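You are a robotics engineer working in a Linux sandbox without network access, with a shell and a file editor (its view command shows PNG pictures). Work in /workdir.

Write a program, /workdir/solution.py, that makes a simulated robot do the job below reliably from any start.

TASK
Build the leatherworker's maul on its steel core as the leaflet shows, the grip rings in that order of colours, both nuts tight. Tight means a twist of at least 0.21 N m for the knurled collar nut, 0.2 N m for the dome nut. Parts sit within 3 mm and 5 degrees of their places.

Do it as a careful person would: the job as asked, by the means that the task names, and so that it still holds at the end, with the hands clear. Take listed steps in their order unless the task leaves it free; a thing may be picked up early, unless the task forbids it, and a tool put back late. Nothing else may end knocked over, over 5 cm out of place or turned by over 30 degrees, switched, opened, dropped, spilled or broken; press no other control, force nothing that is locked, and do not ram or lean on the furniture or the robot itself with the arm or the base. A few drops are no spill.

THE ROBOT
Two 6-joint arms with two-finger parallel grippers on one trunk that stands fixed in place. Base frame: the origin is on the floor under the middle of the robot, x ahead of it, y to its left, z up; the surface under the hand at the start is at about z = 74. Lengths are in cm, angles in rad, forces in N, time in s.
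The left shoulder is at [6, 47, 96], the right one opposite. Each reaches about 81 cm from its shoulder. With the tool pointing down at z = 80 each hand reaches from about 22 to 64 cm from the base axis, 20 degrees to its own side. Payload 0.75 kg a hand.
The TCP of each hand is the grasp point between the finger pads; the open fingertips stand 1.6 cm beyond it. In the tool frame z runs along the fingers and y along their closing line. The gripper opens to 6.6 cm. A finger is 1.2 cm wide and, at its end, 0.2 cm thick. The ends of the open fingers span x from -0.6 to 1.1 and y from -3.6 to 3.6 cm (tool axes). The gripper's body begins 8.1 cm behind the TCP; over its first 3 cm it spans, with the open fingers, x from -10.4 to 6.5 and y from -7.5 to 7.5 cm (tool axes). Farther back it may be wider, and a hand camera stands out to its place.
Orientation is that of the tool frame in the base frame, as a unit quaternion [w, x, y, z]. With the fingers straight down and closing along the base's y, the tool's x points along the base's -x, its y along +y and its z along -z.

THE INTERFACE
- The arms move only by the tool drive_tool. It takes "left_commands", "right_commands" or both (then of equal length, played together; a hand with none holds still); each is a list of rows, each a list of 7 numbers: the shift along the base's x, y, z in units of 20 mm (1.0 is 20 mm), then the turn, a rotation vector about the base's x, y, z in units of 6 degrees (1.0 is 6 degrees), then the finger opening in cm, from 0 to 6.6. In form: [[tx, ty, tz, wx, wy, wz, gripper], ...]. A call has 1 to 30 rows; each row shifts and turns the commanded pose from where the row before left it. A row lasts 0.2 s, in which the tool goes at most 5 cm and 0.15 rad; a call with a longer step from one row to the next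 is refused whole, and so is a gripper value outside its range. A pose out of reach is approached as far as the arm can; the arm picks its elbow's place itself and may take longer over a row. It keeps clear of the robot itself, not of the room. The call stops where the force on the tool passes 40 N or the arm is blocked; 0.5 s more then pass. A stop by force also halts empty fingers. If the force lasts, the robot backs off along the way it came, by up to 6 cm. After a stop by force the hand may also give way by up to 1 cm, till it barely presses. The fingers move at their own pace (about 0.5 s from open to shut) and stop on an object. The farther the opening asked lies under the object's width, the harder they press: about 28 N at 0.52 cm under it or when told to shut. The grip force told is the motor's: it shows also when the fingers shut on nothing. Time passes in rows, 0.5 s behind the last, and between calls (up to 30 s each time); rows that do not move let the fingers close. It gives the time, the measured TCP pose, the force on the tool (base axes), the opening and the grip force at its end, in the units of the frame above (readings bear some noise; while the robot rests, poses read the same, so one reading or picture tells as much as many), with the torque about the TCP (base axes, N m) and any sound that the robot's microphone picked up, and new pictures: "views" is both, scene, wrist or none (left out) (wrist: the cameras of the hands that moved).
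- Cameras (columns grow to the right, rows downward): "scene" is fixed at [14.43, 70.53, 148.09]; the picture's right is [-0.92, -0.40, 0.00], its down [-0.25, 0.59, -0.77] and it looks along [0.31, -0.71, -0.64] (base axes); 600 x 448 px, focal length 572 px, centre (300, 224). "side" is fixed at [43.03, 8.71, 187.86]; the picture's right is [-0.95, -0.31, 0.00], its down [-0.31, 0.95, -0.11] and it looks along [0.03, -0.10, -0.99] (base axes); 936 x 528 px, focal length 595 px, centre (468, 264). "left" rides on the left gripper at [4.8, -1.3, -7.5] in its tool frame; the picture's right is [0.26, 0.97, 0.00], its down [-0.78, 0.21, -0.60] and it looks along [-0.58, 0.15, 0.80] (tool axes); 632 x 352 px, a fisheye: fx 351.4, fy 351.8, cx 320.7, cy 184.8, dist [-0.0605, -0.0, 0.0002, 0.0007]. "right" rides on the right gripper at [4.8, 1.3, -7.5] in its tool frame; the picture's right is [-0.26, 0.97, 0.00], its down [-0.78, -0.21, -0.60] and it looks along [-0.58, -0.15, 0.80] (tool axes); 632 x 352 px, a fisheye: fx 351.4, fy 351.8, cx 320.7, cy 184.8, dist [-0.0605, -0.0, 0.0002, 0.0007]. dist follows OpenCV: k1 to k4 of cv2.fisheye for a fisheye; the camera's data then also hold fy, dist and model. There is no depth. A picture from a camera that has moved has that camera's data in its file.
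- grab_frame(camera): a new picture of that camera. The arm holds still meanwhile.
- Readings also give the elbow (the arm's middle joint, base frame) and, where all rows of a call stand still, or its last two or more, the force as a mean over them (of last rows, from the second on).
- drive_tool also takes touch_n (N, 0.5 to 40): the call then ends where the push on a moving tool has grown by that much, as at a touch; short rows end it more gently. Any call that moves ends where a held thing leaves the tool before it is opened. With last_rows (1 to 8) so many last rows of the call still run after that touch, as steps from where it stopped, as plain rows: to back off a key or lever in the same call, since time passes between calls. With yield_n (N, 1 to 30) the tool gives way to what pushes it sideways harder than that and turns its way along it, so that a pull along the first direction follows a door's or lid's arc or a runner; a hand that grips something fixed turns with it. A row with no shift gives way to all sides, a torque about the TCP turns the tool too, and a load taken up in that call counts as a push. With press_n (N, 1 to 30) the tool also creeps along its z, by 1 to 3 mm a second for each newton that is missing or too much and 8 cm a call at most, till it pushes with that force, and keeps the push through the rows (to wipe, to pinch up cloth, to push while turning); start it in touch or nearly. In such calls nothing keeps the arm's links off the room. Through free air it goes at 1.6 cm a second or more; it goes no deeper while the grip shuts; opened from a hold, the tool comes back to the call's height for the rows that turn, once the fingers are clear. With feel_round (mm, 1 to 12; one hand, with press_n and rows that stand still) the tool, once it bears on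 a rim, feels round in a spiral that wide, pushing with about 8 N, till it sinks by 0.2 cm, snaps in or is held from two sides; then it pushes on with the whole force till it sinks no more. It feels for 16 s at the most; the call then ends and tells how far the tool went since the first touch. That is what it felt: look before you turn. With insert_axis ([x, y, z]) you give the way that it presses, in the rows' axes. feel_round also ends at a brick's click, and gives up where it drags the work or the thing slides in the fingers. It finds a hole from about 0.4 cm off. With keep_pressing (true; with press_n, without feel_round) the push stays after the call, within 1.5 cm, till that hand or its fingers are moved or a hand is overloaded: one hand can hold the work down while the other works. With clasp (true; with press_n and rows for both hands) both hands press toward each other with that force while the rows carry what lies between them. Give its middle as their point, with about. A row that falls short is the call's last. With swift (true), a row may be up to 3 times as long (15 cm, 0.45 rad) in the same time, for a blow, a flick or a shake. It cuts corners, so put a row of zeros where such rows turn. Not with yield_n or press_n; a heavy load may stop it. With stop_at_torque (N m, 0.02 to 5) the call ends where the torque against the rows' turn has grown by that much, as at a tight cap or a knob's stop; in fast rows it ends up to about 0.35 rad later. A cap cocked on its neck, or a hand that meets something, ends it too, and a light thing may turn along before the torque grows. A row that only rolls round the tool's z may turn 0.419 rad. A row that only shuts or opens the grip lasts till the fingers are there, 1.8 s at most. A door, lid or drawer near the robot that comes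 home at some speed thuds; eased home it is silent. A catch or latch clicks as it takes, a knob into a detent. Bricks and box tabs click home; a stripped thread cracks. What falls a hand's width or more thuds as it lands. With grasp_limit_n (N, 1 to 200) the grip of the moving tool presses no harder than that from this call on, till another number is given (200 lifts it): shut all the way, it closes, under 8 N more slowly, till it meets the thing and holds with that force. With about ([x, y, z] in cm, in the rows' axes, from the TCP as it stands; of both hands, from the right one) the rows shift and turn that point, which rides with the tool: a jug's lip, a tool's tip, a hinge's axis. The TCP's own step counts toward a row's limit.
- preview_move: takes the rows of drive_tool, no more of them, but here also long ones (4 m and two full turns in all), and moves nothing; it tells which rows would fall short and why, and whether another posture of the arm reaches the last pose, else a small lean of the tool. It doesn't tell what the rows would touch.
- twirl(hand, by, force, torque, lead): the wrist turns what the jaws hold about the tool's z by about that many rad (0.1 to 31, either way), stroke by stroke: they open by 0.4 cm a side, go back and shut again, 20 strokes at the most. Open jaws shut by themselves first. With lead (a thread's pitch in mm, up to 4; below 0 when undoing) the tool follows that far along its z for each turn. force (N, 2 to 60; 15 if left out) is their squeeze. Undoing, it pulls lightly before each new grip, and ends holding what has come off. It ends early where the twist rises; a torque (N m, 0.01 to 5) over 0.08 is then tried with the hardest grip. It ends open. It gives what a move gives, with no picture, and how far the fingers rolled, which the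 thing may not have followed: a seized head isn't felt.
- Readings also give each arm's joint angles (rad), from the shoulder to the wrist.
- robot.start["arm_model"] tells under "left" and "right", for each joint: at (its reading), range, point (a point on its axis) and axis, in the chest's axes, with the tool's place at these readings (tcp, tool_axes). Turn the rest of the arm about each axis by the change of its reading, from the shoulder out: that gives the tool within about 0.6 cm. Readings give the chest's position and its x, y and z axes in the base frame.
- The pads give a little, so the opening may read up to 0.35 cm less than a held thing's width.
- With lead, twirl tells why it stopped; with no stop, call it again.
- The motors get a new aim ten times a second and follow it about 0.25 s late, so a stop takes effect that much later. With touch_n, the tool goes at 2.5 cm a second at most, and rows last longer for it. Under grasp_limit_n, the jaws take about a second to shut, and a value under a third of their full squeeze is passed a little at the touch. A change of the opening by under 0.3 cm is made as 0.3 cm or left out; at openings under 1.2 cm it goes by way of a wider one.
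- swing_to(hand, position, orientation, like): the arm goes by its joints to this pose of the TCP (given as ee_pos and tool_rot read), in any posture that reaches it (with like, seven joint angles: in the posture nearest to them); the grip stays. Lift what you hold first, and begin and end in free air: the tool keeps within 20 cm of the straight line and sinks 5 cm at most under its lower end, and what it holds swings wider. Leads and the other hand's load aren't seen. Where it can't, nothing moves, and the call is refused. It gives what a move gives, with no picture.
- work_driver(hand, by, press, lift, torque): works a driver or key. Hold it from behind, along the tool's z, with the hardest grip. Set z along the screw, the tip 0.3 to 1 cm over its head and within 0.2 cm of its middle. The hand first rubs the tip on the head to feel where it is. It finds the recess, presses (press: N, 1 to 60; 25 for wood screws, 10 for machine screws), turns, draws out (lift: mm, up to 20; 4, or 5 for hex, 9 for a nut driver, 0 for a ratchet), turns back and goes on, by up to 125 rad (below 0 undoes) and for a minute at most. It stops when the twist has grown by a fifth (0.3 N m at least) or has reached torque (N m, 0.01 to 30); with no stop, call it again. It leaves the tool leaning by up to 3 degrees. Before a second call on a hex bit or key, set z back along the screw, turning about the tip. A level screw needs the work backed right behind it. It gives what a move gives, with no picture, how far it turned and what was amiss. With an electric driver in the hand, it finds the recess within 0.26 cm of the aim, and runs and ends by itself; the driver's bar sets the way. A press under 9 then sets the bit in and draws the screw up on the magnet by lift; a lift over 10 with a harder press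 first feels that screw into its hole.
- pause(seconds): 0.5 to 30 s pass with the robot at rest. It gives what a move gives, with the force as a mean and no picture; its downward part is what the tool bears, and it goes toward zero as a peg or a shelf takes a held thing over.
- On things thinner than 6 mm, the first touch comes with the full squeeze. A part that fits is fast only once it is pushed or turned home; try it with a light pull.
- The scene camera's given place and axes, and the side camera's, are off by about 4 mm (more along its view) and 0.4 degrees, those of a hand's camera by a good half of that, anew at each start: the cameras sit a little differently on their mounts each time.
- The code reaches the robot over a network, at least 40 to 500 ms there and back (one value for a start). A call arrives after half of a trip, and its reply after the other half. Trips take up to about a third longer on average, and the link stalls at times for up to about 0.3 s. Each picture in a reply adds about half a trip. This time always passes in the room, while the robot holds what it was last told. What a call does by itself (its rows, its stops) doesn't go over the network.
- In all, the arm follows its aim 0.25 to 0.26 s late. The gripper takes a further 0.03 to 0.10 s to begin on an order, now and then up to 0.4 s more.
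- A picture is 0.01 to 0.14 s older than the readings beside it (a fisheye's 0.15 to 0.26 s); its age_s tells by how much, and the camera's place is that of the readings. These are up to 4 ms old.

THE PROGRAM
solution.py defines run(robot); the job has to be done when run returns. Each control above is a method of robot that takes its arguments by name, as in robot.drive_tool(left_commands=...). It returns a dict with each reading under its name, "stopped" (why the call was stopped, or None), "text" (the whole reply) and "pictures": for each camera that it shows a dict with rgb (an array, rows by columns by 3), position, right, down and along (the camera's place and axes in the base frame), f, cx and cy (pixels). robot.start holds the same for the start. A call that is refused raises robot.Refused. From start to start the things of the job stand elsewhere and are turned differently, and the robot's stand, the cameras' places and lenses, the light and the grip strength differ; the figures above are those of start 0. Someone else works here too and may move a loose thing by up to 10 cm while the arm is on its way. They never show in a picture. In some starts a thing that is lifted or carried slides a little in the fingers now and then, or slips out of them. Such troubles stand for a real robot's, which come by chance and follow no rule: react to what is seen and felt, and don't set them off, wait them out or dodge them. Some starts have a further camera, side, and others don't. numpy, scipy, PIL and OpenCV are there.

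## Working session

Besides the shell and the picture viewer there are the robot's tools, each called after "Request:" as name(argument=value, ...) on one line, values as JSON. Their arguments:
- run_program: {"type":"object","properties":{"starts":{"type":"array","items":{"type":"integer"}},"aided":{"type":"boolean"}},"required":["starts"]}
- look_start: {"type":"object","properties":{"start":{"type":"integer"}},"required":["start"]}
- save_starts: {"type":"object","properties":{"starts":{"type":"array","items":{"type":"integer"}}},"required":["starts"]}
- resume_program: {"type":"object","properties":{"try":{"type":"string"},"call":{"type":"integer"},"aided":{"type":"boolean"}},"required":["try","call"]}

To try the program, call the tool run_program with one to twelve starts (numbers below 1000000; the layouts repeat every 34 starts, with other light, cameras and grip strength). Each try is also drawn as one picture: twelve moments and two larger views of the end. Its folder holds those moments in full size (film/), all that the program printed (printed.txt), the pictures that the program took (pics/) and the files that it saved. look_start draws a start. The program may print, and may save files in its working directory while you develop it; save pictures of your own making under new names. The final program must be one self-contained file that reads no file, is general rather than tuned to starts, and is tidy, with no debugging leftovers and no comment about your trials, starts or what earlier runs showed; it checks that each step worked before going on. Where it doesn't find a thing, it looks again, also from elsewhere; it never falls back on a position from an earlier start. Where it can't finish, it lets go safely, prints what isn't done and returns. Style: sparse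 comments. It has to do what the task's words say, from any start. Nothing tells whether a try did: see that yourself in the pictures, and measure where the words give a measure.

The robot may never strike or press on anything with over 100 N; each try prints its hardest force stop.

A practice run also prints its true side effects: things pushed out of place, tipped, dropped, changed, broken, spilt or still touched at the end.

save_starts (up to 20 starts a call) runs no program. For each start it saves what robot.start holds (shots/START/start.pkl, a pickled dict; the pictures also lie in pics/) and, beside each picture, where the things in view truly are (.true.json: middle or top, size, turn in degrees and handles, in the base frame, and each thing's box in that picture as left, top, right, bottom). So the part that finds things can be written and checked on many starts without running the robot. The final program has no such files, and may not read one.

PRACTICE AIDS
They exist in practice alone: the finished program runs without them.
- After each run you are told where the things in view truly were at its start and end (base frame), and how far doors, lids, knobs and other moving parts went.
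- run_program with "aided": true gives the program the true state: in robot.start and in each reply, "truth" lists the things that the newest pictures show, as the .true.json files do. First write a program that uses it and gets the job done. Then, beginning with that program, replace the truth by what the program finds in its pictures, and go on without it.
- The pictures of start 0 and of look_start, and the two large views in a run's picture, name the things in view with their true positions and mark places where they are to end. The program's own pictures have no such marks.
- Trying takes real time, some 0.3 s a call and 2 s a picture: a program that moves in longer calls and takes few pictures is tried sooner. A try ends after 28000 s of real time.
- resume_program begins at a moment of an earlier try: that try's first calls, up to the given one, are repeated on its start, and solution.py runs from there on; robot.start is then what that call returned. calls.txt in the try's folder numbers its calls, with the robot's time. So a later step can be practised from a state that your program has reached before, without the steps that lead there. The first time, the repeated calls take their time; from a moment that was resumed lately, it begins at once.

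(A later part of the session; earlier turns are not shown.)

View /workdir/runs/034_start227/film.png

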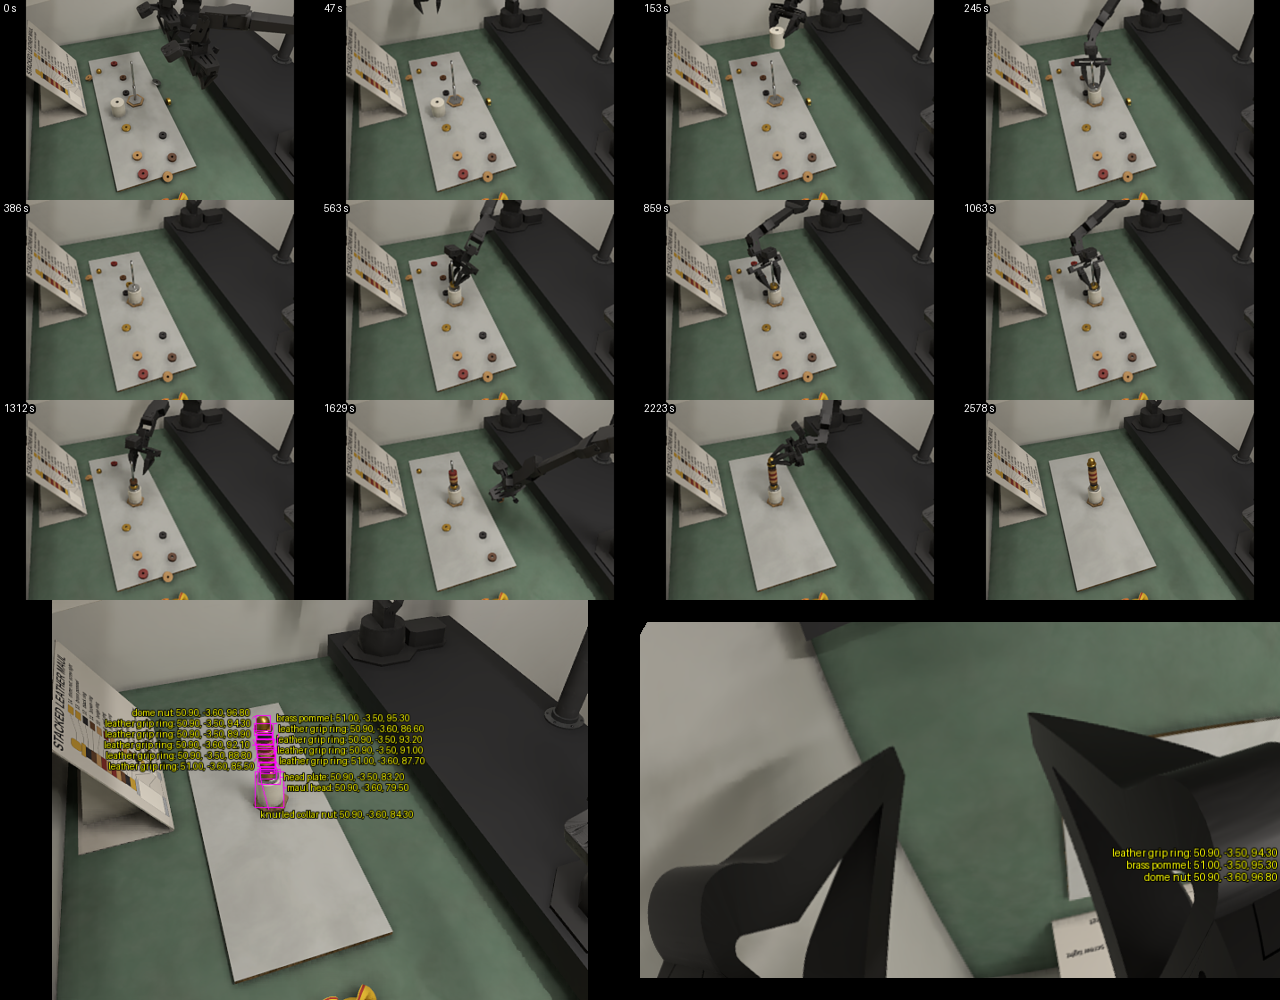

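View /workdir/runs/034_start204/film.png

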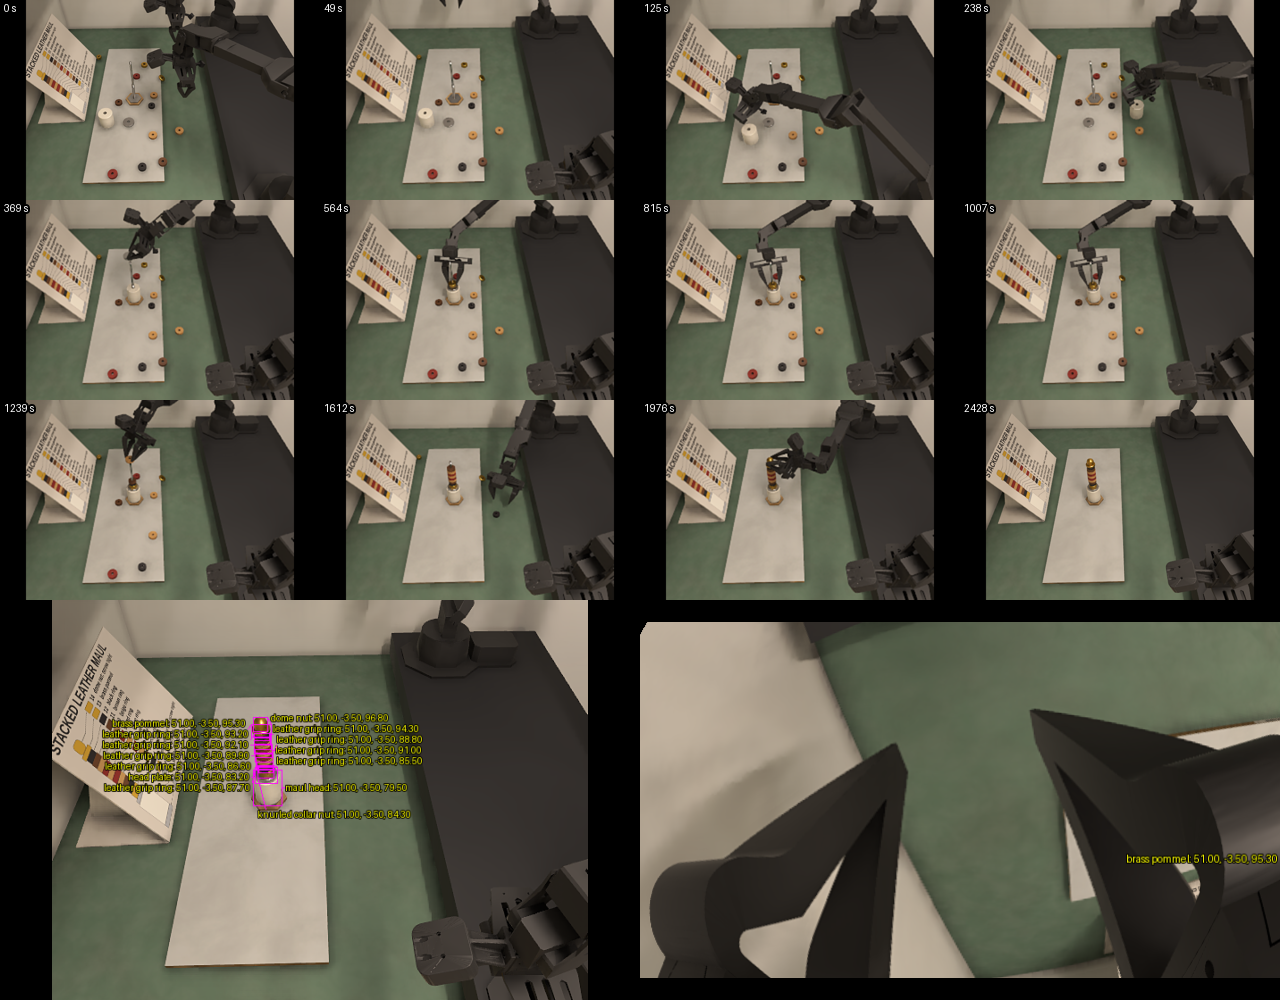

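```bash
cd /workdir; sed -n 1,140p solution.py; grep -n "^def \|^class \|    def " solution.py
```

```text
"""Build the leatherworker's maul: head, plate, collar nut, grip rings, pommel and dome nut onto the upright core.

Lengths are in cm and angles in rad, in the base frame.
"""
from itertools import product, takewhile

import cv2
import numpy as np
from scipy.spatial import ConvexHull
from scipy.spatial.transform import Rotation

UP = np.array([0.0, 0.0, 1.0])
OPEN = 6.6


def unit(v):
    v = np.asarray(v, float)
    return v / max(np.linalg.norm(v), 1e-12)


def rot(v):
    return cv2.Rodrigues(np.asarray(v, float))[0]


def rotvec(R):
    return Rotation.from_matrix(R).as_rotvec()


def rz(a):
    c, s = np.cos(a), np.sin(a)
    return np.array([[c, -s, 0], [s, c, 0], [0, 0, 1.0]])


def ry(a):
    c, s = np.cos(a), np.sin(a)
    return np.array([[c, 0, s], [0, 1.0, 0], [-s, 0, c]])


def tool(yaw, tilt):
    """Tool axes with a level closing line, the fingers leaning by tilt toward the heading yaw."""
    return rz(yaw) @ ry(np.pi - tilt)


def wrap(a):
    return (a + np.pi) % (2 * np.pi) - np.pi


UPPER, ELBOW_OFFSET, FOREARM, HAND = 30.0, 6.0, 30.0, 20.0
LOW = np.array([-3.05, -1.81, 0.035, -3.05, -1.83, -3.05])
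HIGH = np.array([3.05, 1.22, 3.10, 3.05, 2.19, 3.05])


def fk(shoulder, q):
    """TCP and tool axes; q is in the right arm's sense of turning."""
    A = rz(q[0]) @ ry(q[1])
    B = A @ ry(q[2])
    R = B @ rz(q[3]) @ ry(q[4]) @ rz(q[5])
    return shoulder + A @ [ELBOW_OFFSET, 0, UPPER] + B[:, 2] * FOREARM + R[:, 2] * HAND, R


def ik(shoulder, p, R, near=None):
    w = p - R[:, 2] * HAND - shoulder
    r, d, a = np.hypot(w[0], w[1]), np.linalg.norm(w), np.hypot(UPPER, ELBOW_OFFSET)
    c = (d * d - a * a - FOREARM ** 2) / (2 * a * FOREARM)
    if abs(c) >= 1:
        return None
    bend, crook = np.arccos(c), np.arctan2(ELBOW_OFFSET, UPPER)
    q0 = np.arctan2(w[1], w[0])
    q1 = np.arctan2(r, w[2]) - np.arctan2(FOREARM * np.sin(bend), a + FOREARM * c) - crook
    q2 = bend + crook
    M = (rz(q0) @ ry(q1 + q2)).T @ R
    q4 = np.arccos(np.clip(M[2, 2], -1, 1))
    q3, q5 = np.arctan2(M[1, 2], M[0, 2]), np.arctan2(M[2, 1], -M[2, 0])
    both = [np.array([q0, q1, q2, q3, q4, q5]),
            np.array([q0, q1, q2, wrap(q3 + np.pi), -q4, wrap(q5 + np.pi)])]
    return min(both, key=lambda q: abs(q[3] - (0 if near is None else near[3])))


class Cam:
    def __init__(self, pic, R=None, c=None):
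        self.pic = pic
        self.R = np.c_[pic["right"], pic["down"], pic["along"]] if R is None else R
        if R is None:
            u, _, vt = np.linalg.svd(self.R)
            self.R = u @ vt
        self.c = np.array(pic["position"], float) if c is None else c
        self.k = pic["dist"] if pic.get("model") == "fisheye" else None
        self.f = np.array([pic["f"], pic.get("fy", pic["f"])])
        self.o = np.array([pic["cx"], pic["cy"]])

    def bent(self, t):
        t2 = t * t
        return t * (1 + t2 * (self.k[0] + t2 * (self.k[1] + t2 * (self.k[2] + t2 * self.k[3]))))

    def project(self, P):
        q = (np.asarray(P, float) - self.c) @ self.R
        if self.k is None:
            return self.o + self.f * q[..., :2] / np.maximum(q[..., 2:], 1e-3)
        r = np.maximum(np.hypot(q[..., 0], q[..., 1]), 1e-9)
        return self.o + self.f * q[..., :2] * (self.bent(np.arctan2(r, q[..., 2])) / r)[..., None]

    def ray(self, uv):
        m = (np.asarray(uv, float) - self.o) / self.f
        r = np.maximum(np.linalg.norm(m, axis=-1, keepdims=True), 1e-9)
        if self.k is None:
            t = np.arctan(r)
        else:
            t = r.copy()
            for _ in range(6):
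                t += r - self.bent(t)
        return np.concatenate([m / r * np.sin(t), np.cos(t)], axis=-1) @ self.R.T

    def on_level(self, uv, z):
        d = self.ray(uv)
        return self.c + d * ((z - self.c[2]) / d[..., 2:])


def drum(radius, height, bevel):
    h = height / 2
    return [(radius - bevel, -h), (radius, bevel - h), (radius, h - bevel), (radius - bevel, h)]


class Kind:
    """A round part: its rims (radius, height over its middle), its bore and its colour."""

    def __init__(self, name, rims, bore, colour, pitch=None):
        self.name, self.rims, self.bore, self.colour, self.pitch = name, np.array(rims), bore, colour, pitch
        self.radius, self.half = self.rims[:, 0].max(), self.rims[-1, 1]


DOME_RIMS = [(1.2, -1.05), (1.31, -0.94), (1.31, 0), (1.17, 0.45), (0.84, 0.8), (0.33, 1.0), (0.05, 1.05)]
KINDS = {k.name: k for k in [
    Kind("head", drum(2.8, 6.6, 0.16), 0.66, "pale"),
    Kind("plate", drum(2.3, 0.8, 0.07), 0.65, "pale"),
    Kind("collar nut", drum(1.63, 1.4, 0.13), 0.61, "brass", 0.175),
    Kind("black ring", drum(1.5, 1.1, 0.06), 0.46, "black"),
    Kind("brown ring", drum(1.6, 1.1, 0.06), 0.46, "brown"),
    Kind("beige ring", drum(1.7, 1.1, 0.06), 0.46, "beige"),
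    Kind("red ring", drum(1.7, 1.1, 0.06), 0.46, "red"),
    Kind("pommel", drum(1.8, 0.9, 0.2), 0.45, "brass"),
16:def unit(v):
21:def rot(v):
25:def rotvec(R):
29:def rz(a):
34:def ry(a):
39:def tool(yaw, tilt):
44:def wrap(a):
53:def fk(shoulder, q):
61:def ik(shoulder, p, R, near=None):
79:class Cam:
80:    def __init__(self, pic, R=None, c=None):
91:    def bent(self, t):
95:    def project(self, P):
102:    def ray(self, uv):
113:    def on_level(self, uv, z):
118:def drum(radius, height, bevel):
123:class Kind:
126:    def __init__(self, name, rims, bore, colour, pitch=None):
159:def sample(image, uv):
167:def across(axis):
172:class Block:
175:    def __init__(self, guess, spread):
179:    def points(self, local):
183:class Stand:
186:    def __init__(self):
189:    def camera(self, told, q, calib):
193:def board_grey(rgb, area, white):
210:class View:
213:    def __init__(self, pic, mount):
247:    def place(self, calib):
250:    def update(self):
254:    def like(self, colour, uv):
257:    def inside(self, uv, margin=2):
260:    def shows(self, uv):
263:    def edge(self, uv, n):
270:def normals(cam, P, outward):
279:def crest(t, rough, fine):
291:def slopes(cam, P, n):
296:def outline(cam, kind, centre, axis, count=56):
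328:def evidence(view, kind, uv, n, role):
341:def slide(view, kind, centre, axis, reach):
352:class Fit:
355:    def __init__(self, kind, centre, axis, score=0.0):
359:def trace(view, kind, centre, axis, span):
370:def fit_part(views, kind, centre, axis, sure=None, axis_spread=0.1, reach=(5, 4, 3, 2, 2, 1.5), anchor=None):
393:class Trouble(Exception):
397:class Mishap(Trouble):
401:def jacobian(q):
413:def gravity(q):
426:class Arm:
433:    def __init__(self, robot, name):
446:    def read(self, reply):
454:    def misfit(self, kind):
458:    def correction(self, q, calib):
465:    def pose(self):
470:    def forward(self, q):
474:    def solve(self, p, R, near=None):
481:    def lag_terms(self, q, heading):
488:    def lead(self, q, heading):
492:    def learn(self, moved):
510:    def set_aim(self, p, R):
514:    def send(self, commands, free=True, still=1, **options):
538:    def restart(self, q, doubt):
544:    def swing(self, q):
557:    def travel(self, path, **options):
571:    def follow(self, path, pace=1.0, **options):
587:    def nudge(self, dq, **options):
596:    def settle(self, p, R, tolerance=(0.1, 0.1, 0.1), angle=0.02, tries=8, **options):
613:    def set_grip(self, width, **options):
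617:    def camera(self, told, q, calib):
621:    def find_pads(self, views):
650:def grid(x0, x1, y0, y1, z, step):
655:def board_rim(step):
662:class World:
665:    def __init__(self):
669:    def adjust(self, views=None, rounds=3):
703:    def find_board(self):
720:    def off_board(self, P):
724:    def swivel(self, arm):
734:        def match(x):
747:    def sight_board(self, view, span, sigma=1.0):
763:    def calibrate(self, arms):
778:    def build_up(self, kinds):
785:    def surface(self, P):
788:    def within(self, P):
795:    def find_leaflet(self):
804:    def overlay(self, views, P, measure):
813:    def find_core(self):
828:    def sight_core(self, view, span, low=1.5, high=CORE_TOP - 0.3):
860:    def views_of(self, P, views, count=6):
861:        def worth(v):
869:    def candidates(self, views):
875:        def pale(v, uv):
895:    def rests(self, kind, P, unusual):
910:    def examine(self, kind, P, views, unusual):
924:    def identify(self, P, views, kinds):
933:    def detect(self, views, kinds):
947:    def take_stock(self, views, wanted):
954:    def refind(self, part, view):
964:def first(entry):
968:def solid(points):
973:def box(*spans):
985:def shell(kind, centre, axis):
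994:class Room:
997:    def __init__(self, world, without=None, give=0.0):
1008:    def gap(self, arm, q, width, held=None, floor=0.0):
1026:    def passable(self, arm, path, width, held, margin):
1033:    def link(self, arm, start, goal, width, held):
1035:        def aside(q, height, back):
1051:    def roam(self, arm, start, goal, width, held):
1067:    def escape(self, arm, q, width, held):
1076:    def route(self, arm, goal, width, held=None):
1086:def strain(q):
1094:def align(a, b):
1100:def frames(axis, step=10):
1106:class Grip:
1114:    def __init__(self, kind, tilt, depth=0.0, aside=0):
1124:    def solid(self):
1127:    def on(self, centre, frame):
1134:class Planner:
1137:    def __init__(self, world, arms):
1142:    def on_core(self, grip, foot, yaw):
1147:    def yaw_of(self, arm):
1151:    def stances(self, arm, P, distances):
1168:    def reach(self, arm, room, grip, centre, turns):
1186:    def heading(self, grip, room, seat):
1203:    def axes(self, part):
1207:    def takes(self, part, seat, without=None):
1220:    def lifts(self, part, without=None, fine=False, give=0.0):
1240:    def spots(self, kind, room, near):
1253:    def puts(self, arm, grip, seat, without=None):
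1270:    def step(self, part, seat, direct=True, keen=None):
1286:    def arc(self, grip, foot, yaws, near=None, pitch=0.0):
1296:    def sweep(self, kind, foot, seat):
1325:class Nut:
1331:    def __init__(self, planner, kind, foot):
1337:    def height(self):
1340:    def tight(self):
1347:class Job:
1348:    def __init__(self, robot):
1355:    def picture(self, name, mount):
1358:    def look(self, arm):
1361:    def go(self, arm, q, **options):
1374:    def line(self, arm, p, R, pace=0.5, **options):
1385:    def shift(self, arm, d, **options):
1389:    def park(self, arm):
1394:    def park_both(self):
1398:    def clear_for(self, arm):
1401:    def survey(self, shift=(0, 0, 0)):
1414:    def find_bench(self):
1427:    def get_bearings(self):
1452:    def search(self):
1468:    def locate(self, arm, part, near):
1476:            def cost(stance):
1497:    def hover(self, arm, p, R):
1500:    def pick(self, arm, part, grip, frame):
1517:    def inspect(self, arm, view):
1537:    def seat_of(self, kind):
1540:    def set_down(self, arm):
1561:    def release(self, arm):
1565:    def take(self, parts, direct=True):
1581:    def fetch(self, kind):
1599:    def make_room(self, again):
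1616:    def sight_tip(self, views):
1626:    def held_foot(self, arm):
1632:    def sink(self, end):
1640:    def engage(self, yaw):
1665:    def lower(self, yaw, end):
1683:    def start_nut(self, yaw):
1692:    def back_off(self, arm):
1697:    def foot_of(self, kind, foot, view):
1707:    def find_on_core(self, kind, low, high, here=False):
1726:    def grasp_nut(self, nut):
1741:    def turn(self, nut, path):
1747:    def run_down(self, nut):
1760:    def pull_tight(self, nut):
1770:    def tighten(self, nut):
1802:    def check_last(self):
1808:    def mount(self, again):
1836:    def recover(self):
1851:    def persist(self, action):
1861:    def build(self):
1870:    def let_go(self):
1880:def run(robot):
```

```bash
cd /workdir; sed -n 1322,1346p solution.py; sed -n 1466,1615p solution.py; sed -n 1724,1889p solution.py
```

```text
TWIST, PAD_FRICTION, CREEP, LEG = 0.34, 0.0052, {COLLAR: 0.03, DOME: 0.09}, 3


class Nut:
    """A nut on the core: how the fingers turn it, the torque of its free run leg by leg, and that felt on its seat.

    On its seat it follows the fingers until they slide, and then creeps on by a share with each slow stroke.
    """

    def __init__(self, planner, kind, foot):
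        self.kind, self.foot, self.seat = kind, foot, planner.world.seat
        self.lift, self.slip, self.felt = 0.0, 0.0, []
        self.grip, self.yaws, self.posture = planner.sweep(kind, foot, self.seat)
        self.idle = [[] for _ in self.yaws[1::LEG]]

    def height(self):
        return max(self.foot, self.seat) + self.lift

    def tight(self):
        if len(self.felt) < 7:
            return False
        slip = np.clip(np.median(self.felt) + 0.06, 0.65 * self.slip, self.slip)
        return slip * (1 + CREEP[self.kind] * (len(self.felt) - 2)) >= TWIST or len(self.felt) >= 22


                world.take_stock(views, self.todo)

    def locate(self, arm, part, near):
        """A close look at a part; more of them, from other sides, unless it plainly stands as thought."""
        kind, views = part.kind, []
        stances = self.planner.stances(arm, part.centre, np.array([15, 19, 24, 30, 36]) + kind.half)
        if not stances:
            raise Mishap(f"the {kind.name} can't be looked at")
        arm.grip = OPEN
        for count in (1, 2, 3):
            def cost(stance):
                sight = unit(stance[2] - part.centre)
                apart = min([np.linalg.norm(sight - unit(v.cam.c - part.centre)) for v in views], default=1)
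                return stance[0] + 0.4 * abs(stance[1] - near).max() - 4 * min(apart, 0.55)
            self.go(arm, min(stances, key=cost)[1], still=2)
            views.append(self.look(arm))
            fit = part
            if count > 1:
                fit = fit_part(views, kind, part.centre, part.axis)
                rests = self.world.identify(part.centre, views, [kind])
                fit = max(rests + [fit], key=lambda f: f.score / (1 if f in rests else 1.1))
            if abs(fit.axis[2]) > 0.985 and (count > 1 or kind is not DOME or part.sure):
                fits = [self.world.refind(fit, view) for view in views]
                fit = max(fits, key=lambda f: f.score + 0.1 * (f is fits[0]))
            if fit is not part and (fit.score > 0.42 or count > 1 and fit.score < 0.15):
                break
        if fit.score < 0.27:
            self.world.parts.remove(part)
            raise Mishap(f"the {kind.name} isn't where it was")
        part.centre, part.axis, part.sure = fit.centre, fit.axis, True

    def hover(self, arm, p, R):
        self.go(arm, arm.solve(p + 3.5 * UP, R, arm.solve(p, R)), still=2)

    def pick(self, arm, part, grip, frame):
        p, R = grip.on(part.centre, frame)
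        arm.grip = grip.width
        self.hover(arm, p, R)
        self.line(arm, p + 0.4 * UP, R, touch_n=TOUCH)
        arm.settle(p, R, (0.12, 0.12, 0.1), 0.03, 6, touch_n=TOUCH)
        miss = arm.pose()[0] - p
        if np.linalg.norm(miss / [0.6, 0.6, 0.45]) > 1:
            raise Mishap(f"the fingers don't get round the {part.kind.name}")
        arm.set_grip(0)
        if abs(arm.misfit(part.kind)) > 0.35:
            raise Mishap(f"the {part.kind.name} isn't between the fingers")
        self.world.parts.remove(part)
        arm.held, grip.centre[1] = grip, 0
        self.line(arm, p + 3.5 * UP, R, still=2)
        self.inspect(arm, self.look(arm))

    def inspect(self, arm, view):
        """Measure how the part sits in the fingers, where it may have slid."""
        held, kind, (p, R) = arm.held, arm.held.kind, arm.pose()
        if abs(arm.misfit(kind)) > 0.8:
            raise Mishap(f"the {kind.name} has slipped out")
        centre, best = p + R @ held.centre, None
        turned = [] if kind is DOME else [(36, 0.25), (36, -0.25), (45, 0.5), (45, -0.5)]
        for reach, turn in [(9, 0), (36, 0)] + turned:
            axis = R @ ry(turn) @ held.axis
            start = slide(view, kind, centre, axis, reach)
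            fit = fit_part([view], kind, start, axis, 3 * np.eye(3), 0.03 if kind is DOME else 0.1, anchor=centre)
            if not best or fit.score > max(best.score + (0.12 if turn else 0.04), 0.42 if turn else 0.3):
                best = fit
            if best.score > 0.85 * held.score:
                break
        if best.score < 0.12:
            raise Mishap(f"the {kind.name} isn't seen in the fingers")
        if best.score > 0.3:
            held.centre, held.axis, held.score = (best.centre - p) @ R, best.axis @ R, best.score

    def seat_of(self, kind):
        return self.world.seat + sum(2 * other.half for other in self.todo[:self.todo.index(kind)])

    def set_down(self, arm):
        kind = arm.held.kind
        put = self.planner.puts(arm, arm.held, self.seat_of(kind)) or self.planner.puts(arm, arm.held, None)
        if not put:
            raise Trouble(f"there is no place to set the {kind.name} down")
        part, frame = put
        self.hover(arm, *arm.held.on(part.centre, frame))
        self.inspect(arm, self.look(arm))
        p, R = arm.held.on(part.centre + 0.08 * UP, frame)
        self.line(arm, p + 0.3 * UP, R, touch_n=TOUCH)
        arm.settle(p, R, (0.5, 0.5, 0.08), 0.05, 4, touch_n=TOUCH)
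        miss = arm.pose()[0] - p
        if miss[2] > 0.5 or np.linalg.norm(miss) > 1.5:
            raise Mishap(f"the {kind.name} doesn't get down to its place")
        part.centre[:2] += miss[:2]
        self.release(arm)
        self.shift(arm, 3.5 * UP)
        self.world.parts.append(part)
        part.sure = True
        return part

    def release(self, arm):
        held, arm.held = arm.held, None
        arm.set_grip(max(min(arm.width + 1.3, OPEN), 2 * held.kind.radius + 0.9))

    def take(self, parts, direct=True):
        """Pick up the handiest of these parts. Gives the arm, and whether the part can go on the core as it is held."""
        choices = [(*self.planner.step(part, self.seat_of(part.kind), direct), part) for part in parts]
        _, arm, grip, frame, ready, part = min(choices, key=first)
        for _ in range(3):
            eye = arm or min(self.arms, key=lambda a: np.linalg.norm(a.shoulder - part.centre))
            self.clear_for(eye)
            self.locate(eye, part, eye.solve(*grip.on(part.centre, frame)) if arm else eye.q)
            _, arm, grip, frame, ready = self.planner.step(part, self.seat_of(part.kind), direct, eye)
            if arm is eye:
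                self.pick(arm, part, grip, frame)
                return arm, ready
            if not arm:
                break
        return None, False

    def fetch(self, kind):
        """Get a part into the builder's hand; one that it can't take as it lies is first set down for it."""
        for _ in range(6):
            parts = [part for part in self.world.parts if part.kind is kind]
            if not parts:
                raise Mishap(f"no {kind.name} is found")
            arm, ready = self.take(parts)
            if ready:
                return
            if not arm:
                near = [other for other in self.world.parts
                        if other.kind is not kind and np.linalg.norm(other.centre - parts[0].centre) < 9]
                arm = near and self.take(near, False)[0]
            if not arm:
                raise Mishap(f"no hand can get at the {kind.name}")
            self.set_down(arm)
        raise Mishap(f"the {kind.name} doesn't come to lie well")

    def make_room(self, again):
        """Move away first what the growing maul would put out of reach."""
        world = self.world
        if again:
            self.search()
        for part in [part for part in world.parts if np.linalg.norm(part.centre - world.core.x[:3]) < 16]:
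            loose, count = world.parts, len(ORDER) - 1 - ORDER[::-1].index(part.kind)
            world.parts = [other for other in loose if other.kind in ORDER[count:]]
            world.build_up(ORDER[:count])
            later = self.planner.step(part, world.seat)[0]
            world.parts = loose
            world.build_up([])
            if count and later > 2 * EASY and self.planner.step(part, self.seat_of(part.kind), False)[0] < later - 1:
                arm = self.take([part], False)[0]
                if arm:
                    self.set_down(arm)

        return None

    def grasp_nut(self, nut):
        """Shut the fingers on a nut on the core, a little higher or lower where they meet something else."""
        arm = self.builder
        for _ in range(4):
            p, R = self.planner.on_core(nut.grip, nut.height(), nut.yaws[0])
            arm.settle(p, R, (0.1, 0.1, 0.1), 0.04, 4)
            if np.linalg.norm(arm.pose()[0] - p) < 0.3:
                arm.set_grip(0)
                if abs(arm.misfit(nut.kind)) < 0.25:
                    nut.slip = max(nut.slip, PAD_FRICTION * nut.kind.radius * arm.squeeze)
                    return
                nut.lift = np.clip(nut.lift + 0.1 * np.sign(arm.misfit(nut.kind)), -0.4, 0.4)
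                arm.set_grip(nut.grip.width)
        raise Mishap(f"the fingers don't get round the {nut.kind.name} on the core")

    def turn(self, nut, path):
        """Turn the nut along these joint positions. Gives the torque against the turn."""
        if self.builder.follow(path, 1.5, free=False):
            raise Mishap(f"the turning of the {nut.kind.name} is stopped")
        return self.builder.torque[2]

    def run_down(self, nut):
        """A long stroke, in legs, since a nut that has stopped rolls out of the fingers. Gives whether it resists."""
        arm, near = self.builder, nut.foot < nut.seat + 0.35
        path = self.planner.arc(nut.grip, nut.height(), nut.yaws, arm.q, nut.kind.pitch * (nut.foot > nut.seat))
        for k, idle in zip(range(1, len(path), LEG), nut.idle):
            torque = self.turn(nut, path[k:k + LEG])
            if arm.misfit(nut.kind) < -0.25 or near and idle and torque > np.median(idle) + 0.4 * nut.slip:
                return True
            if len(idle) < 9:
                idle.append(torque)
        nut.felt = []
        return False

    def pull_tight(self, nut):
        """A short, slow stroke. Gives the torque with which the nut resists it."""
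        arm, torques = self.builder, []
        path = self.planner.arc(nut.grip, nut.height(), np.linspace(nut.yaws[0], nut.yaws[LEG], 46), arm.q)
        for k in range(1, len(path), 15):
            torques.append(self.turn(nut, path[k:k + 15]))
            if arm.misfit(nut.kind) < -0.2:
                break
        return np.mean(torques) - np.median(nut.idle[0] or torques)

    def tighten(self, nut):
        """Turn a nut down stroke by stroke, and on its seat until its twist is reckoned to be enough."""
        arm, planner, grip, kind = self.builder, self.planner, nut.grip, nut.kind
        p, R = planner.on_core(grip, nut.height(), nut.yaws[0])
        arm.grip = grip.width
        self.go(arm, arm.solve(p - 4 * R[:, 2], R, nut.posture))
        self.line(arm, p, R, still=2)
        slow, unseen = 2 * bool(nut.felt), 0
        for _ in range(int(9 / kind.pitch / np.ptp(nut.yaws)) + 50):
            if not slow:
                seen, score = self.foot_of(kind, nut.foot, self.look(arm))
                nut.foot += 0.3 * np.clip(seen - nut.foot, -0.2, 0.2) * (score > 0.25)
                unseen = (unseen + 1) * (score < 0.1)
                if unseen > 2:
                    raise Mishap(f"the {kind.name} isn't seen on the core")
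            self.grasp_nut(nut)
            start = planner.yaw_of(arm)
            torque = self.pull_tight(nut) if slow else 0
            if torque > 0.3 * nut.slip:
                nut.foot, slow = nut.seat, 2
                nut.felt.append(torque)
            else:
                slow = slow - 1 if slow else 2 * self.run_down(nut)
                nut.foot -= kind.pitch * (start - planner.yaw_of(arm)) / (2 * np.pi)
            arm.set_grip(grip.width)
            if nut.tight():
                return self.back_off(arm)
            back = nut.yaws[nut.yaws > planner.yaw_of(arm) + 0.05][::-1]
            if arm.follow(planner.arc(grip, nut.height(), back, arm.q), 2, still=2):
                raise Mishap(f"the hand catches on the {kind.name}")
        raise Trouble(f"the {kind.name} doesn't come tight")

    def check_last(self):
        for part in self.world.stack[-1:]:
            foot = self.world.seat - 2 * part.kind.half
            if self.find_on_core(part.kind, foot, foot) is None:
                raise Mishap(f"the {part.kind.name} is no longer seen in its place on the core")

    def mount(self, again):
        """Put the next part on the core. After a mishap it may be there already."""
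        arm, kind, seat = self.builder, self.todo[0], self.world.seat
        end = {COLLAR: SHANK_TOP - 0.1, DOME: CORE_TOP - 0.25}.get(kind, seat)
        foot = self.find_on_core(kind, seat, end) if self.offered else None
        if foot is None:
            if again:
                self.check_last()
                self.search()
            self.fetch(kind)
            yaw = self.planner.heading(arm.held, Room(self.world), end)[1]
            if yaw is None:
                raise Mishap(f"the {kind.name} can't be put on as it is held")
            self.engage(yaw)
            self.start_nut(yaw) if kind is DOME else self.lower(yaw, end)
            self.release(arm)
            self.back_off(arm)
            foot = self.find_on_core(kind, end, end, True)
        if foot is not None and kind.pitch:
            self.nut = self.nut or Nut(self.planner, kind, foot)
            self.nut.foot = foot
            self.tighten(self.nut)
            foot = self.find_on_core(kind, seat, seat, True)
            if foot is None:
                self.nut.felt = []
        if foot is None:
            raise Mishap(f"the {kind.name} isn't seen in its place")

    def recover(self):
        """Free the hands after a mishap."""
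        for arm in self.arms:
            p = arm.pose()[0]
            at_core = np.linalg.norm((p - self.world.core.x[:3])[:2]) < 4 and p[2] < BOARD + CORE_TOP + 7
            holds = arm.held and abs(arm.misfit(arm.held.kind)) < 0.8
            if holds and not (at_core and self.held_foot(arm)[2] < CORE_TOP - 0.13):
                self.shift(arm, 2 * UP)
                self.set_down(arm)
            elif at_core or p[2] < BOARD + 7:
                arm.held = None
                arm.set_grip(max(arm.grip, arm.width + 1.2))
                self.back_off(arm) if at_core else self.shift(arm, 4 * UP)
            arm.held, arm.grip = None, OPEN

    def persist(self, action):
        for attempt in range(6):
            try:
                if attempt:
                    self.recover()
                return action(attempt > 0)
            except Mishap as mishap:
                reason = mishap
        raise reason

    def build(self):
        self.persist(self.make_room)
        for count in range(1, len(ORDER) + 1):
            self.offered, self.nut = False, None
            self.persist(self.mount)
            self.world.build_up(ORDER[:count])
            self.todo = ORDER[count:]
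        self.persist(lambda again: self.park_both())

    def let_go(self):
        """Leave the hands empty and clear of the work, as far as they can be."""
        for _ in range(3 if self.planner else 0):
            try:
                self.recover()
                return self.park_both()
            except (Trouble, self.robot.Refused) as trouble:
                print(f"While letting go: {trouble}.")


def run(robot):
    job = Job(robot)
    try:
        job.get_bearings()
        job.build()
    except Exception as trouble:
        job.let_go()
        print(f"Stopped: {trouble}. Not done: {', '.join(kind.name for kind in job.todo) or 'parking the hands'}.")
    else:
        print("The maul is built; both nuts are on their seats and reckoned tight from the torque felt.")
```

```bash
cd /workdir; ls runs/034_start227/pics | wc -l; ls runs/034_start227/pics | head -20; f=$(ls runs/034_start227/pics/*.json | sed -n 20p); echo $f; cat $f; awk '{print $4}' runs/034_start227/calls.txt | sort | uniq -c
```

```text
466
000_left.json
000_left.png
000_right.json
000_right.png
000_scene.json
000_scene.png
000_side.json
000_side.png
006_scene.json
006_scene.png
007_side.json
007_side.png
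009_left.json
009_left.png
012_left.json
012_left.png
014_left.json
014_left.png
017_left.json
017_left.png
runs/034_start227/pics/043_right.json
{"position": [19.05, -21.81, 104.55], "right": [-0.5762, 0.8163, 0.0421], "down": [0.5802, 0.3722, 0.7244], "along": [0.5756, 0.4418, -0.6881], "f": 351.4, "cx": 320.7, "cy": 184.8, "fy": 351.8, "dist": [-0.0605, -0.0, 0.0002, 0.0007], "model": "fisheye", "age_s": 0.209}   1219 drive_tool
    229 grab_frame
      6 swing_to
```

```bash
cd /workdir; sed -n 1398,1466p solution.py; for d in runs/034_*; do echo "$d: $(ls $d/pics/*_scene.png | xargs -n1 basename | sed 's/_scene.png//' | sort -n | tr '\n' ' ')"; done
```

```text
    def clear_for(self, arm):
        self.park(self.arms[arm is self.arms[0]])

    def survey(self, shift=(0, 0, 0)):
        self.park_both()
        views = [self.picture(name, stand) for name, stand in self.stands.items()]
        for arm in self.arms:
            self.clear_for(arm)
            for (x, y, z), yaw, tilt in SURVEY:
                R = tool(np.radians(yaw * arm.side), np.radians(tilt))
                self.go(arm, arm.solve(np.add([x, y * arm.side, z], shift), R), still=2)
                views.append(self.look(arm))
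            if not self.planner and not arm.find_pads(views[-len(SURVEY):]):
                raise Mishap(f"the {arm.name} hand's fingertips aren't found in its pictures")
        return views

    def find_bench(self):
        """Find board, core and leaflet, and with them the errors of the arms and cameras."""
        world = self.world
        for shift in ((0, 0, 0), (-2, 0, 3), (2, 0, 3)):
            try:
                world.views += self.survey(shift)
                world.calibrate(self.arms)
                world.find_core()
                return world.find_leaflet()
            except Mishap as mishap:
                reason = mishap
        raise reason

    def get_bearings(self):
        """Survey the table, measure the core's tip from close by, and find the parts."""
        world = self.world
        for arm in self.arms:
            p, R = arm.pose()
            self.go(arm, arm.solve(np.r_[p[:2], max(p[2], 104)], R))
            self.park(arm)
        self.find_bench()
        self.planner = Planner(world, self.arms)
        arm = self.builder = self.planner.builder
        self.clear_for(arm)
        for yaw, tilt in ((0.7, 45), (0.2, 30), (-0.2, 50), (-0.7, 35)):
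            p, R = self.planner.on_core(Grip(PLATE, np.radians(tilt)), CORE_TOP + 1, yaw)
            q = arm.solve(p - 5 * unit(R[:, 2] * [1, 1, 0]), R)
            if strain(q) < 2:
                self.go(arm, q, still=2)
                view = self.look(arm)
                world.views.append(view)
                for span in (0.4, 0.15):
                    world.sight_core(view, span)
                    world.sight_board(view, 25 * span)
                    world.adjust(rounds=2)
        world.take_stock(world.views, self.todo)
        world.views = []

    def search(self):
        """Look over the whole table anew, and from closer by if the next part isn't seen."""
        world, kind = self.world, self.todo[0]
        views = self.survey()
        world.take_stock(views, self.todo)
        for x in (34, 50, 66):
            if not any(part.kind is kind for part in world.parts):
                for y in (-50, -30, -10, 10, 30):
                    arm, P = self.arms[y < 0], np.array([x, y, BOARD])
                    stances = self.planner.stances(arm, P, (24, 32))
                    if stances:
                        self.clear_for(arm)
                        self.go(arm, min(stances, key=first)[1], still=2)
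                        views.append(self.look(arm))
                world.take_stock(views, self.todo)
runs/034_start204: 000 006 080 1070 
runs/034_start213: 000 006 
runs/034_start222: 000 006 521 
runs/034_start223: 000 006 124 
runs/034_start224: 000 006 157 
runs/034_start227: 000 006 196 242 
runs/034_start229: 000 006 
runs/034_start230: 000 006 102 
runs/034_start232: 000 006 
runs/034_start234: 000 006 
runs/034_start236: 000 006 
runs/034_start237: 000 006 
```

```bash
cd /workdir; cat > tmp/recov.py <<'E'
import glob, os, cv2, numpy as np
ev=[(204,80),(204,1070),(222,521),(223,124),(224,157),(227,196),(227,242),(230,102)]
rows=[]
for s,n in ev:
    d=f'runs/034_start{s}/pics'
    fs=sorted(glob.glob(d+'/*.png'),key=lambda f:int(os.path.basename(f).split('_')[0]))
    num=lambda f:int(os.path.basename(f).split('_')[0])
    hand=[f for f in fs if num(f)<n and ('left' in f or 'right' in f)][-5:]
    tiles=[]
    for f in hand+[f'{d}/{n:03d}_scene.png']:
        im=cv2.imread(f)
        if 'scene' in f: im=im[60:420,20:500]
        im=cv2.resize(im,(380,212),interpolation=cv2.INTER_AREA)
        cv2.putText(im,f'{s} {os.path.basename(f)[:-4]}',(4,16),0,0.55,(0,255,255),2)
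        tiles.append(im)
    rows.append(np.hstack(tiles))
cv2.imwrite('tmp/recov_a.png',np.vstack(rows[:4])); cv2.imwrite('tmp/recov_b.png',np.vstack(rows[4:]))
E
python3 tmp/recov.py
```

```text
(no output)
```

View /workdir/tmp/recov_a.png

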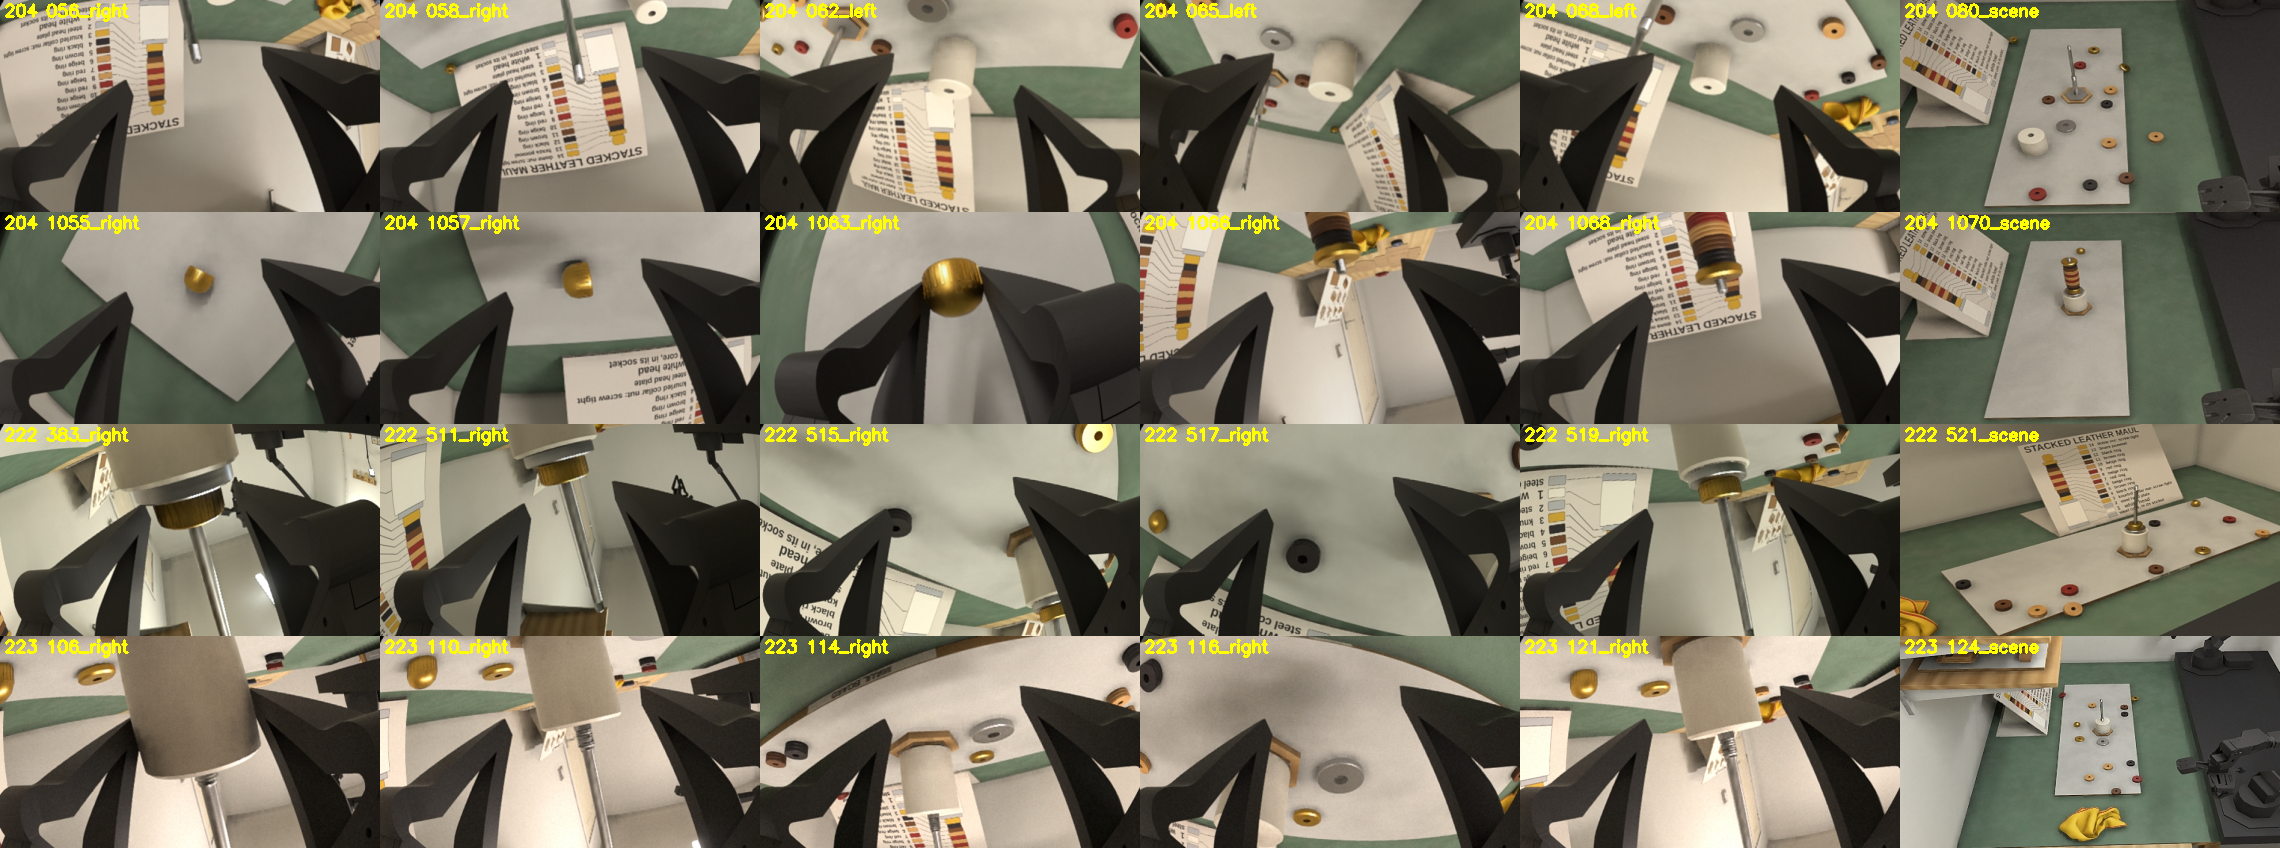

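View /workdir/tmp/recov_b.png

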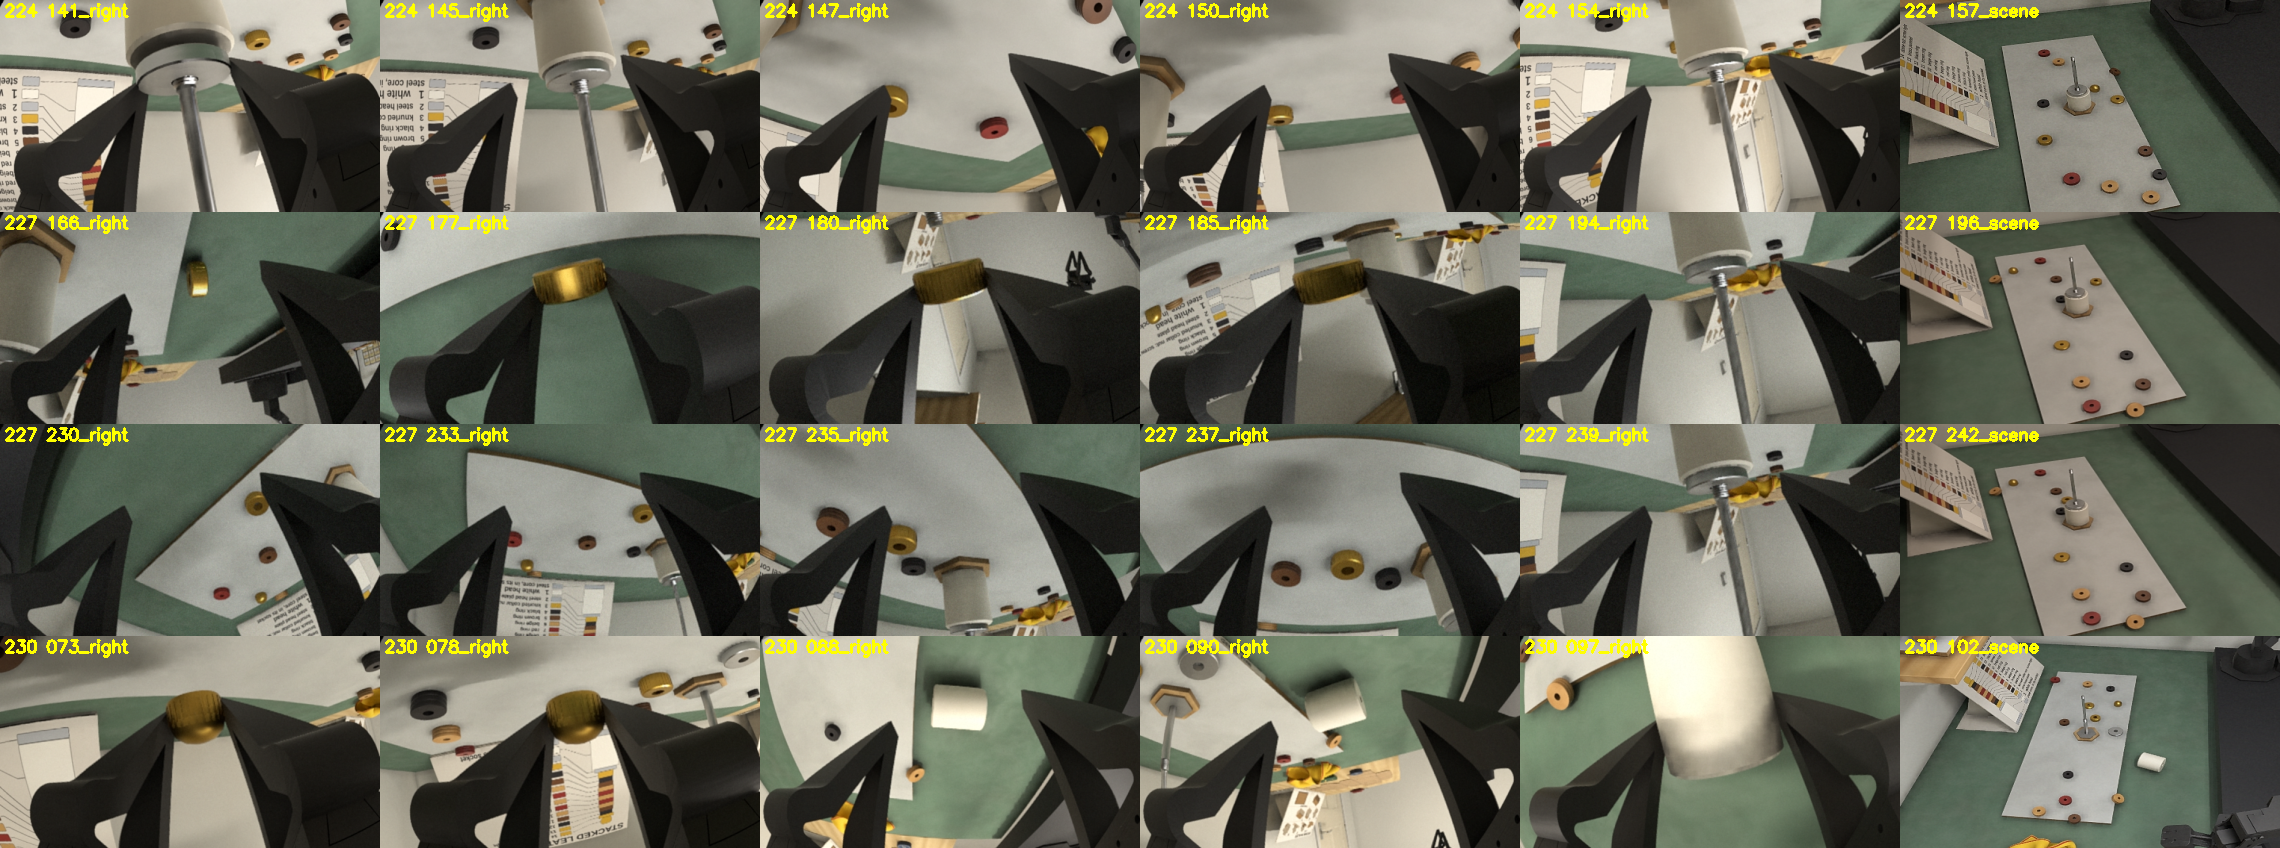

